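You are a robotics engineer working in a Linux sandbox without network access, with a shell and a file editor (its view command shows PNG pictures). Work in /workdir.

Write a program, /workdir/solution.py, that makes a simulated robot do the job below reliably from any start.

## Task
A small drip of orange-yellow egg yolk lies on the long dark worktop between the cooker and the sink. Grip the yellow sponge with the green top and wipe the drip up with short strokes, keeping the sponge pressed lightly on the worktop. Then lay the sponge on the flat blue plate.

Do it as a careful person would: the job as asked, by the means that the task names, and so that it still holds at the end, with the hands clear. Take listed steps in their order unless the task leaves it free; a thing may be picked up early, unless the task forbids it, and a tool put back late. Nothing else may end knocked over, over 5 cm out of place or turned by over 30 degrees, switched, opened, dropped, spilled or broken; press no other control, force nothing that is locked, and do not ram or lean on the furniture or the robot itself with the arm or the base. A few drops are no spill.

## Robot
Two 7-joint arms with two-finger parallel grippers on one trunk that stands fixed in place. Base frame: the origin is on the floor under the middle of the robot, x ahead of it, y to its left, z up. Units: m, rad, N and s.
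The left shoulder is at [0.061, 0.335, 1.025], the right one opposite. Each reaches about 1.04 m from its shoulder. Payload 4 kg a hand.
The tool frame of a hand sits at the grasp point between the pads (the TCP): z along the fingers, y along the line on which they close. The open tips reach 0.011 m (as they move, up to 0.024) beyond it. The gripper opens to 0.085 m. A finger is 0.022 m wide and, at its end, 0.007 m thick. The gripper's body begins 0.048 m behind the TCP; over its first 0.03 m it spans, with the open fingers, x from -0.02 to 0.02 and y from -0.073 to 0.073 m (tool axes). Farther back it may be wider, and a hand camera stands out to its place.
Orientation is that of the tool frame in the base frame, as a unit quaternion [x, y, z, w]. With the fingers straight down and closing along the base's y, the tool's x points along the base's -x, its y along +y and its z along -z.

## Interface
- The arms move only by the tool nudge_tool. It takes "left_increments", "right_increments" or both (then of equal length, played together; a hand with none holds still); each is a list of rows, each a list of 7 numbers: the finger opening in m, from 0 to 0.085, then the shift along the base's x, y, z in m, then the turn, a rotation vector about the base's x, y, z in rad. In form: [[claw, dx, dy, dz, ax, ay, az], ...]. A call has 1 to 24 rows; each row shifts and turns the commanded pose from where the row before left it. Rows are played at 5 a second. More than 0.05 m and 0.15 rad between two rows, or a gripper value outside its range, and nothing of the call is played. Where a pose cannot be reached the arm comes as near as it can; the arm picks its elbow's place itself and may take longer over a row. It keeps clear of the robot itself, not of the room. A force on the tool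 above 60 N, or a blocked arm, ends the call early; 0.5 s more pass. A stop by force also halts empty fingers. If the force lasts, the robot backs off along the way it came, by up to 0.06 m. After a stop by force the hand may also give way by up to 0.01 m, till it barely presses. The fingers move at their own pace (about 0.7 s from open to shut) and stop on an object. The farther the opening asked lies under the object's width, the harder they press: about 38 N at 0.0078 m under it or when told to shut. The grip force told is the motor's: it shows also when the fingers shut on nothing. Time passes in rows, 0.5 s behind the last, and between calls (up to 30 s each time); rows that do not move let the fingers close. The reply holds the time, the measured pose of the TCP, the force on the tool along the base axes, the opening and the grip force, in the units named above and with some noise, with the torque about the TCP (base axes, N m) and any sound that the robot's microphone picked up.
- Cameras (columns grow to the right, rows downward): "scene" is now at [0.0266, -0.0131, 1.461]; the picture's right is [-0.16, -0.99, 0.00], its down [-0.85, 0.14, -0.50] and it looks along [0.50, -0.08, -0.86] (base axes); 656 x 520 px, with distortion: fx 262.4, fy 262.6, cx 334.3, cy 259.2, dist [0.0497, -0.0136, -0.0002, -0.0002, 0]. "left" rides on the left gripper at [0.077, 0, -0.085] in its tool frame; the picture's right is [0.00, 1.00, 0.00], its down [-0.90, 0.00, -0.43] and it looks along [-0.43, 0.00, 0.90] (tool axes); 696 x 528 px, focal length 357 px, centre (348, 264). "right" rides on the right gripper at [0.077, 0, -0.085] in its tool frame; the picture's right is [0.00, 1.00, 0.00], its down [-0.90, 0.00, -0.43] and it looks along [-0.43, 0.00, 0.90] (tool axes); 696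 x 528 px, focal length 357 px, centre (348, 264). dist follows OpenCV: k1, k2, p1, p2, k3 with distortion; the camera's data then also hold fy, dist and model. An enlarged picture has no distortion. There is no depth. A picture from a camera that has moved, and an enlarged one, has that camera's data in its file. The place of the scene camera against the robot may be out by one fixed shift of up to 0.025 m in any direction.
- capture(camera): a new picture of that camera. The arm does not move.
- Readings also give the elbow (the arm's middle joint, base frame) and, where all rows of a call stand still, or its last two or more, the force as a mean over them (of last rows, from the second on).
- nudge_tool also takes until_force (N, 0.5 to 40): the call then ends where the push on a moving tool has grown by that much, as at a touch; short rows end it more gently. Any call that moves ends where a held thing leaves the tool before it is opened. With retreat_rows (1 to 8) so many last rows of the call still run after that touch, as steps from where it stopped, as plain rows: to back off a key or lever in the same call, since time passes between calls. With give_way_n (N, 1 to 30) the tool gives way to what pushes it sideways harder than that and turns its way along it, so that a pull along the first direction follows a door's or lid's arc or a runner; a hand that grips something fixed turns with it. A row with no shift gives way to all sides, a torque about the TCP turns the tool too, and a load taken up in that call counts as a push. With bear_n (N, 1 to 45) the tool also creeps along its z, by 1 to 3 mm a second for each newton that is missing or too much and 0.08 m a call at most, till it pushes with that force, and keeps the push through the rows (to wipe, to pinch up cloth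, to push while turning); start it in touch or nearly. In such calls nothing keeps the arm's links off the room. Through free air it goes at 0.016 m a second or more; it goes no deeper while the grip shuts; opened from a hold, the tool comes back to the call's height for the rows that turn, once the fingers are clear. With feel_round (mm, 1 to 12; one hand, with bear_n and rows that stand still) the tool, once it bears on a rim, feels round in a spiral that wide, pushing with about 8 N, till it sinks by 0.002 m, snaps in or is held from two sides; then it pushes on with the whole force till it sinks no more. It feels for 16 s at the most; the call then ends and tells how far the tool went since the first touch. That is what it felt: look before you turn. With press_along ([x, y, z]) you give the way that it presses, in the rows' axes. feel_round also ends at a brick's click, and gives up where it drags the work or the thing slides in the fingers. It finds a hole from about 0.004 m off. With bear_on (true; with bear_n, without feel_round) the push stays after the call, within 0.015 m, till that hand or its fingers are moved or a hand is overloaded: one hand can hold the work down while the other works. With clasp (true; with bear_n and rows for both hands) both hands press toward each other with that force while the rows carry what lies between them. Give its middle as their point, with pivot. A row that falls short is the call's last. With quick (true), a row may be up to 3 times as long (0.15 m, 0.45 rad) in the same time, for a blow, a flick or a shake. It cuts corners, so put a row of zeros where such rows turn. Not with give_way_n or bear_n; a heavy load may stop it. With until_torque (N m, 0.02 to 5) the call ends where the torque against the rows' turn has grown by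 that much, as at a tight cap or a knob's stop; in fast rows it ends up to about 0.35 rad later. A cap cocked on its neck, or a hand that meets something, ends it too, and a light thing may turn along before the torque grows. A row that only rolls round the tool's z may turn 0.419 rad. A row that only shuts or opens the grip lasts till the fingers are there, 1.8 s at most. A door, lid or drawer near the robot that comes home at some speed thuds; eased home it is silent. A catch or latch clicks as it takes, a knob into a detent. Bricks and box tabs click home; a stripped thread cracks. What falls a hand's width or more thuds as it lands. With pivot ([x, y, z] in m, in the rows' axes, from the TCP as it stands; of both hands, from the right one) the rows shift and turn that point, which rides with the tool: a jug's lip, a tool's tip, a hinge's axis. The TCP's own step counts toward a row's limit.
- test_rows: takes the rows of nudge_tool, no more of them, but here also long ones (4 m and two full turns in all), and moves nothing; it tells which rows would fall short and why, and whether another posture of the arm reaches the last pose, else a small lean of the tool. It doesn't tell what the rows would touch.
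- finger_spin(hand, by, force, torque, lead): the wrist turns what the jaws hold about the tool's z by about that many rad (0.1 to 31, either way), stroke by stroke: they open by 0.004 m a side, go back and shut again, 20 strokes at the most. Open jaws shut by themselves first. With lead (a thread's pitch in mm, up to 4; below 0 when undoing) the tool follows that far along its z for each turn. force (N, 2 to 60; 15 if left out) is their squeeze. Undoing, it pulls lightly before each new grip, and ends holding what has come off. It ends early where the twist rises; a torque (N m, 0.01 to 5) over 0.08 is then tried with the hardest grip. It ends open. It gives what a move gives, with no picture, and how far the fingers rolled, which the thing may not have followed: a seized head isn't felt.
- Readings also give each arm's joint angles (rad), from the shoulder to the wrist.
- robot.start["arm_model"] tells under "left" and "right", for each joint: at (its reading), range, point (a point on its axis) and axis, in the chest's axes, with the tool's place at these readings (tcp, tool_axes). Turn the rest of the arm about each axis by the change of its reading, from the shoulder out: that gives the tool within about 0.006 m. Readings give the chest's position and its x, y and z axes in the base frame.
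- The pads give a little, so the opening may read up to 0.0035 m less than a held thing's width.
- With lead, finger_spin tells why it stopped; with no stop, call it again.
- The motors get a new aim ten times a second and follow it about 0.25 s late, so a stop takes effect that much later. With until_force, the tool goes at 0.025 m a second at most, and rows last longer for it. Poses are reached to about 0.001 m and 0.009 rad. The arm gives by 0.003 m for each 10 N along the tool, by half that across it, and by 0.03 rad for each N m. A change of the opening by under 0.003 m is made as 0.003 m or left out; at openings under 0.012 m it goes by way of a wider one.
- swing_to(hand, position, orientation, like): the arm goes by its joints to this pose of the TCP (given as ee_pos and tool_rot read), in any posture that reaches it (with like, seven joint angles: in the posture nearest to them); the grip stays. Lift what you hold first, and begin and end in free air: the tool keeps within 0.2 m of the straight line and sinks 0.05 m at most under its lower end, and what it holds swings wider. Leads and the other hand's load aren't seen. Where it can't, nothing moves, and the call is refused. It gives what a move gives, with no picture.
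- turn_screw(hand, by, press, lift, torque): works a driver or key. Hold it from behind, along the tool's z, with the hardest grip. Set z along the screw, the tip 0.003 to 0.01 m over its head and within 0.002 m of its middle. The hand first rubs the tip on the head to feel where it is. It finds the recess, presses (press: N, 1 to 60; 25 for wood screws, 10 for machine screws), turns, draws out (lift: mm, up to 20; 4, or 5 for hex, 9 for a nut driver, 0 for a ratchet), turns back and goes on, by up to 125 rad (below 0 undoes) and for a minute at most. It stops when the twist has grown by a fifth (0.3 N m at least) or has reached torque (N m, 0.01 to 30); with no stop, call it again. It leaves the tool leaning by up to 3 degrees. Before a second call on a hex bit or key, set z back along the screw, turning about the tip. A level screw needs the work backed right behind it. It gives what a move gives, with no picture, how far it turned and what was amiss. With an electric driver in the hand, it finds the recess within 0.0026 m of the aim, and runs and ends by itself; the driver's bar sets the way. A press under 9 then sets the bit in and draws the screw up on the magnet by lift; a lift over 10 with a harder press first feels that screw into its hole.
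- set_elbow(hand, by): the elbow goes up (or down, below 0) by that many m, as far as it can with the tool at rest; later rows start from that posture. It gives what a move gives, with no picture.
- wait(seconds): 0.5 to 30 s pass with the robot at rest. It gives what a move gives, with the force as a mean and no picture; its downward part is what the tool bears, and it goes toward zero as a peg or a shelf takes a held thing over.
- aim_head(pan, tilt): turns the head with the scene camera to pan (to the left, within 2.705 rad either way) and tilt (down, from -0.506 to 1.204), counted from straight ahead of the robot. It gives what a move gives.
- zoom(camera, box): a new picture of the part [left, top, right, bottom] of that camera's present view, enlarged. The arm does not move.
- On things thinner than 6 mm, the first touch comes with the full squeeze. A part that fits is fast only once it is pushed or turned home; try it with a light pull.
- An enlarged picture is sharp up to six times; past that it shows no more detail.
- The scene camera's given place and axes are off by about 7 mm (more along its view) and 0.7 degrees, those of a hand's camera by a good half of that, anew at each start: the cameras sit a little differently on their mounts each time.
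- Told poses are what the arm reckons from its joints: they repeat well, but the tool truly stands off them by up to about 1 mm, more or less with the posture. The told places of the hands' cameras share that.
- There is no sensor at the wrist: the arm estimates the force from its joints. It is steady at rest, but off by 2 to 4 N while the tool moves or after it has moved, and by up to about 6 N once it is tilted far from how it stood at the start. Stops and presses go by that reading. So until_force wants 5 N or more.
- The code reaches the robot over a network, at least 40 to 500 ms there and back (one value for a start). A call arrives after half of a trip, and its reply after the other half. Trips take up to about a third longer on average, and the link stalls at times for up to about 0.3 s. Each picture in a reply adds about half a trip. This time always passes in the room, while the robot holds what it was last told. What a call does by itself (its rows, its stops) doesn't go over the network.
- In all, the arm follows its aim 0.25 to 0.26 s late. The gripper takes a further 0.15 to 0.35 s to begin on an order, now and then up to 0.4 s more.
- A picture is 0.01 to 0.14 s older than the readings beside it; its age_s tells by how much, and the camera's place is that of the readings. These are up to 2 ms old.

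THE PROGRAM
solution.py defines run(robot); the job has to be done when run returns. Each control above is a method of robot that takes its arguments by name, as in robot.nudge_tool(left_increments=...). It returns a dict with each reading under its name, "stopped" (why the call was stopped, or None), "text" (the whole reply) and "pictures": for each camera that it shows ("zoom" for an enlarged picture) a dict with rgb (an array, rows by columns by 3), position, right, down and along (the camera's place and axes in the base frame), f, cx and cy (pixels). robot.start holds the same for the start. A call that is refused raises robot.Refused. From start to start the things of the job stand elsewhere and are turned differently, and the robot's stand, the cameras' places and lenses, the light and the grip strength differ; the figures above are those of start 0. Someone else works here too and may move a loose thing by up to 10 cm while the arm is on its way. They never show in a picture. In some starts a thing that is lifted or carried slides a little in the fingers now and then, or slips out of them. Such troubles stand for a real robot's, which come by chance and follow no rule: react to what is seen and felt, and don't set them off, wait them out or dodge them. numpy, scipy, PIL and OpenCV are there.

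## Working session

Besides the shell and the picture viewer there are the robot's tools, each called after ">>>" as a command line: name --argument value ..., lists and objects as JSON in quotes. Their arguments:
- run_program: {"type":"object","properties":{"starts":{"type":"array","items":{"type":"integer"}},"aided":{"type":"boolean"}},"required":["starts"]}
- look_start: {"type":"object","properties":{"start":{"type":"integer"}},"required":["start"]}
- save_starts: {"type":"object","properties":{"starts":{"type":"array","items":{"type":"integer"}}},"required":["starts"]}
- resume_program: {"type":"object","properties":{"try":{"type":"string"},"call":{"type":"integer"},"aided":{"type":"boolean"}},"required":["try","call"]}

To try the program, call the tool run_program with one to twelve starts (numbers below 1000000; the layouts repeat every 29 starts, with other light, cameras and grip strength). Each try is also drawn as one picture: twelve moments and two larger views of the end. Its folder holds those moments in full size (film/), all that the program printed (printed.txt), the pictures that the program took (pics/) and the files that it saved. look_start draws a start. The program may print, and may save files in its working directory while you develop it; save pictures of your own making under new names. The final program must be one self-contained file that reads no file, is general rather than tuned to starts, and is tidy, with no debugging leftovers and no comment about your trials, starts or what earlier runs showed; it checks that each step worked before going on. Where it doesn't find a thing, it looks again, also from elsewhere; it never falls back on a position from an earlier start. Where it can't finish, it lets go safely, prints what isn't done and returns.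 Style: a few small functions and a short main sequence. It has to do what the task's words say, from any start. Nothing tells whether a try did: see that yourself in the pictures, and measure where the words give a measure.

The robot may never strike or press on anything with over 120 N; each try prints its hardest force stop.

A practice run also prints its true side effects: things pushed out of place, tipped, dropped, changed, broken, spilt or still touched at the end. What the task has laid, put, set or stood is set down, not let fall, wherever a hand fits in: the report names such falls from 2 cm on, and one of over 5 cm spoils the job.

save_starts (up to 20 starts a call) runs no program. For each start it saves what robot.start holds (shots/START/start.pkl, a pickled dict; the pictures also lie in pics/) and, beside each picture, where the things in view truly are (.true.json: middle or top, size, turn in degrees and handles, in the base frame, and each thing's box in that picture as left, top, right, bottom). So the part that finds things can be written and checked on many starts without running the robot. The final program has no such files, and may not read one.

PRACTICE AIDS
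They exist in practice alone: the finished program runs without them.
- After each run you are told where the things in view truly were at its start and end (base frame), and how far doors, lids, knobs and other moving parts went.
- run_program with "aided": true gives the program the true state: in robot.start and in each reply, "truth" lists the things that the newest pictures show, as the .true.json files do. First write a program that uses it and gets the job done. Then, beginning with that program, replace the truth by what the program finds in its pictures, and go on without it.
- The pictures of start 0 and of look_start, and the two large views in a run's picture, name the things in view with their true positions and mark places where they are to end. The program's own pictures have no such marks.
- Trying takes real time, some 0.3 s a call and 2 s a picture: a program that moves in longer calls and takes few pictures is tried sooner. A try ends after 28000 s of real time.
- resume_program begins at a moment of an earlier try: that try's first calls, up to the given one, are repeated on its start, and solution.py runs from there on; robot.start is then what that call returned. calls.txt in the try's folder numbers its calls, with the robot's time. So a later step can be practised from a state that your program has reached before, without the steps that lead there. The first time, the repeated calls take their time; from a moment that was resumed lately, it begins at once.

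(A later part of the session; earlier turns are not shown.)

View /workdir/dev/ba012.png

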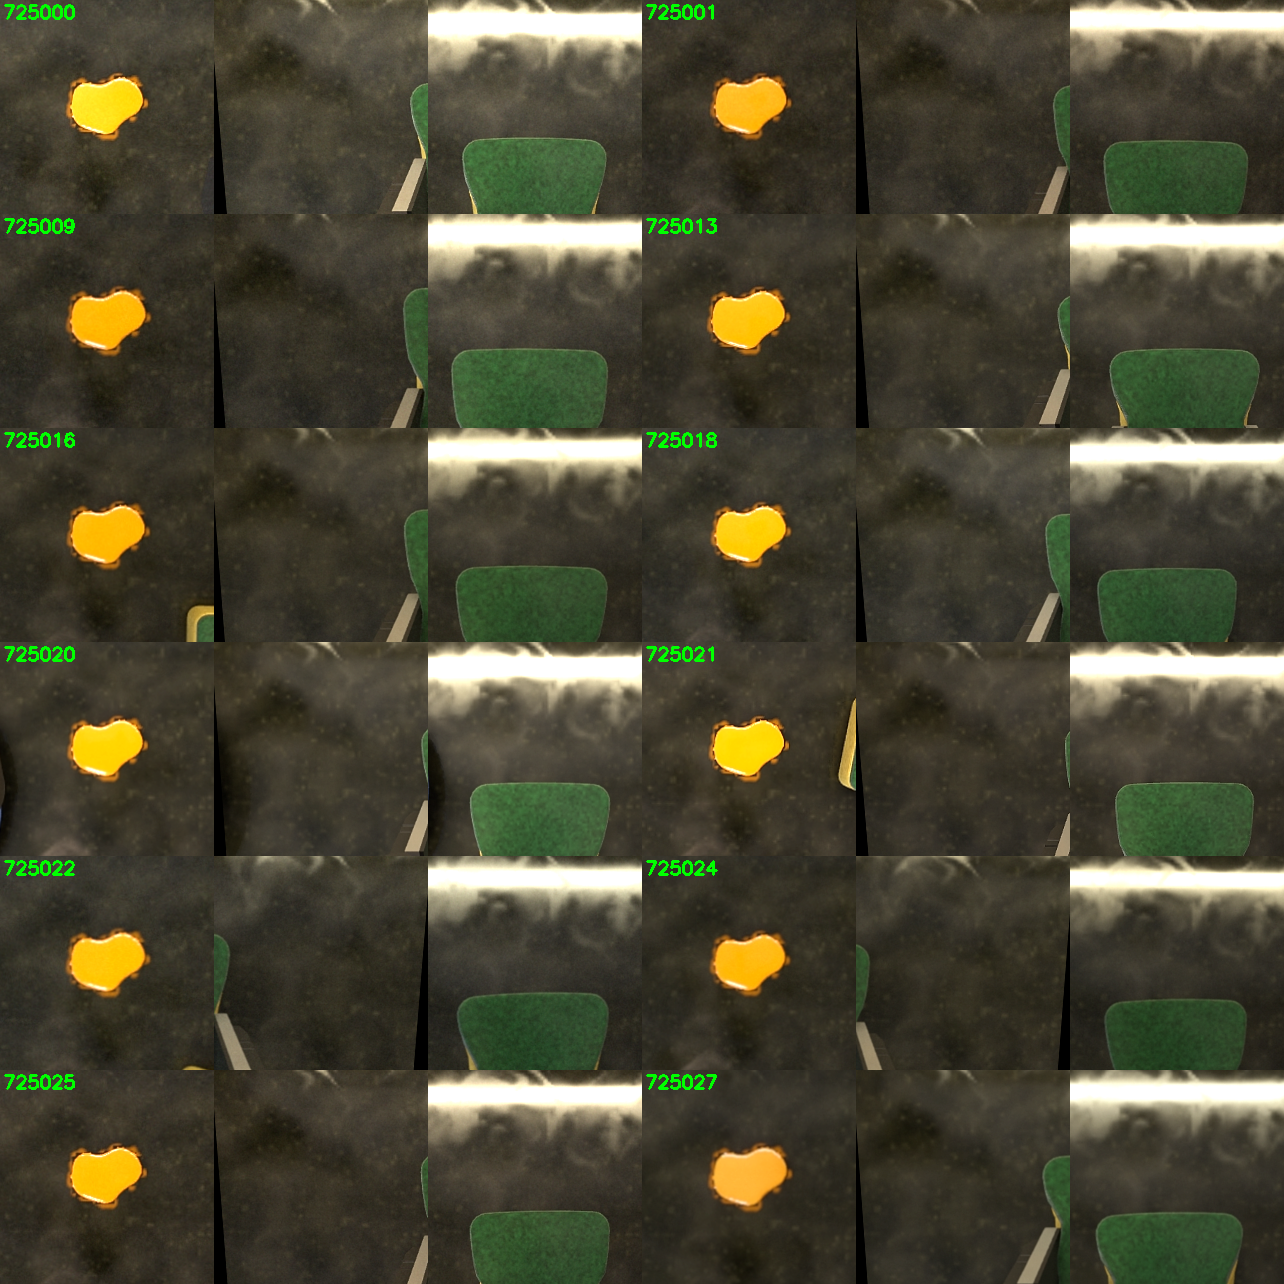

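```bash
cd /workdir && python3 - <<'E'
import cv2,numpy as np
ims=[cv2.imread(f'/workdir/dev/wide_{s}.png') for s in (725025,725018,725021,725009)]
rows=[]
for s,i in zip((725025,725018,725021,725009),ims):
    r=np.hstack([i[:280,:280],i[:280,280:560],i[280:,560:840],i[280:,840:]])
    rows.append(i)
cv2.imwrite('dev/wide_a.png',np.vstack(rows[:2])); cv2.imwrite('dev/wide_b.png',np.vstack(rows[2:]))
E
ls runs/012_start725025/film
```

```text
00_0s.png
01_13s.png
02_29s.png
03_41s.png
04_66s.png
05_79s.png
06_100s.png
07_114s.png
08_139s.png
09_156s.png
10_181s.png
11_193s.png
```

View /workdir/dev/wide_a.png

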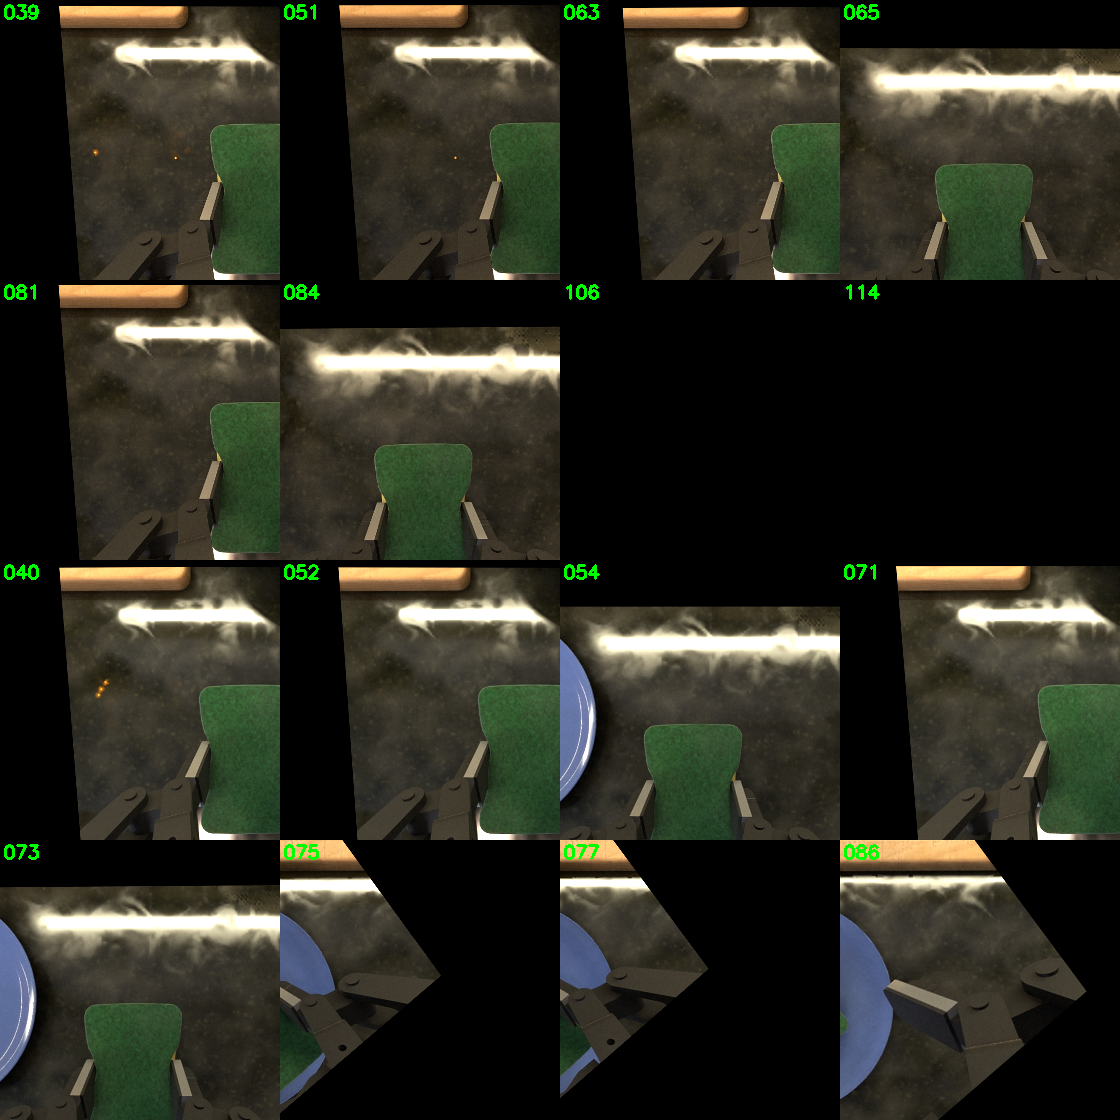

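View /workdir/dev/wide_b.png

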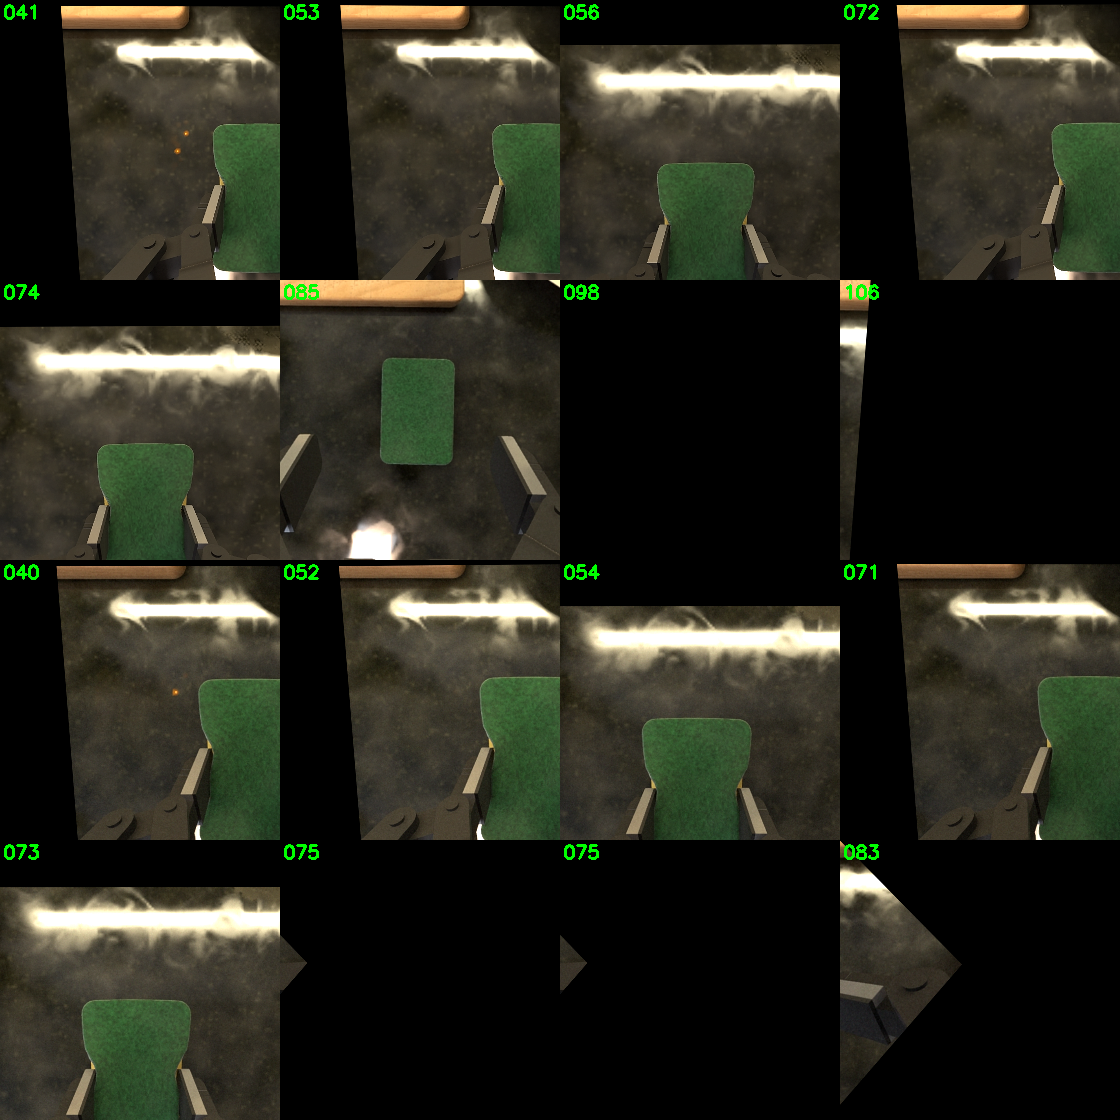

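View /workdir/runs/012_start725025/film.png

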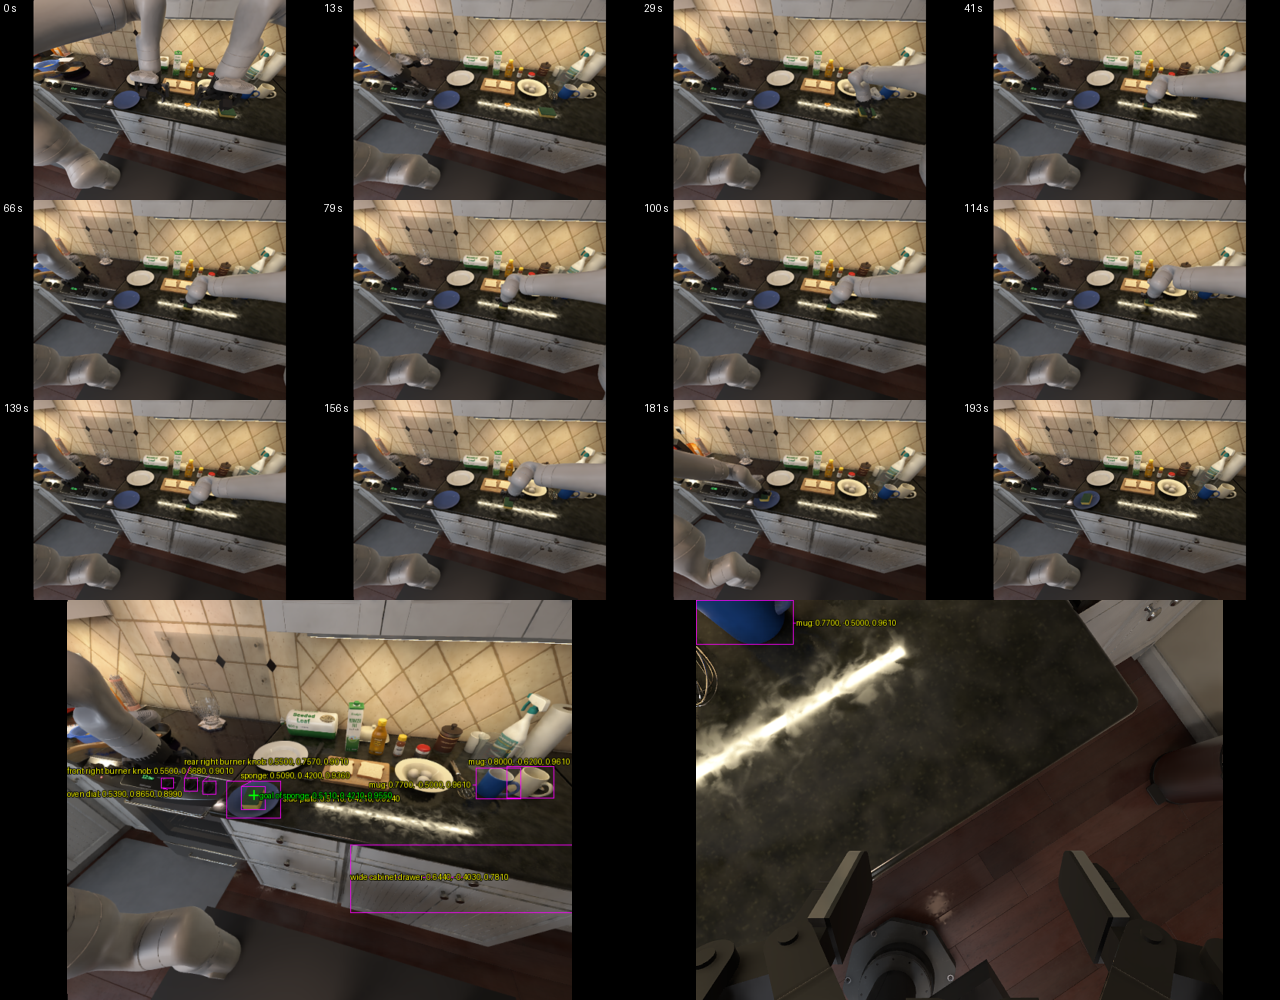

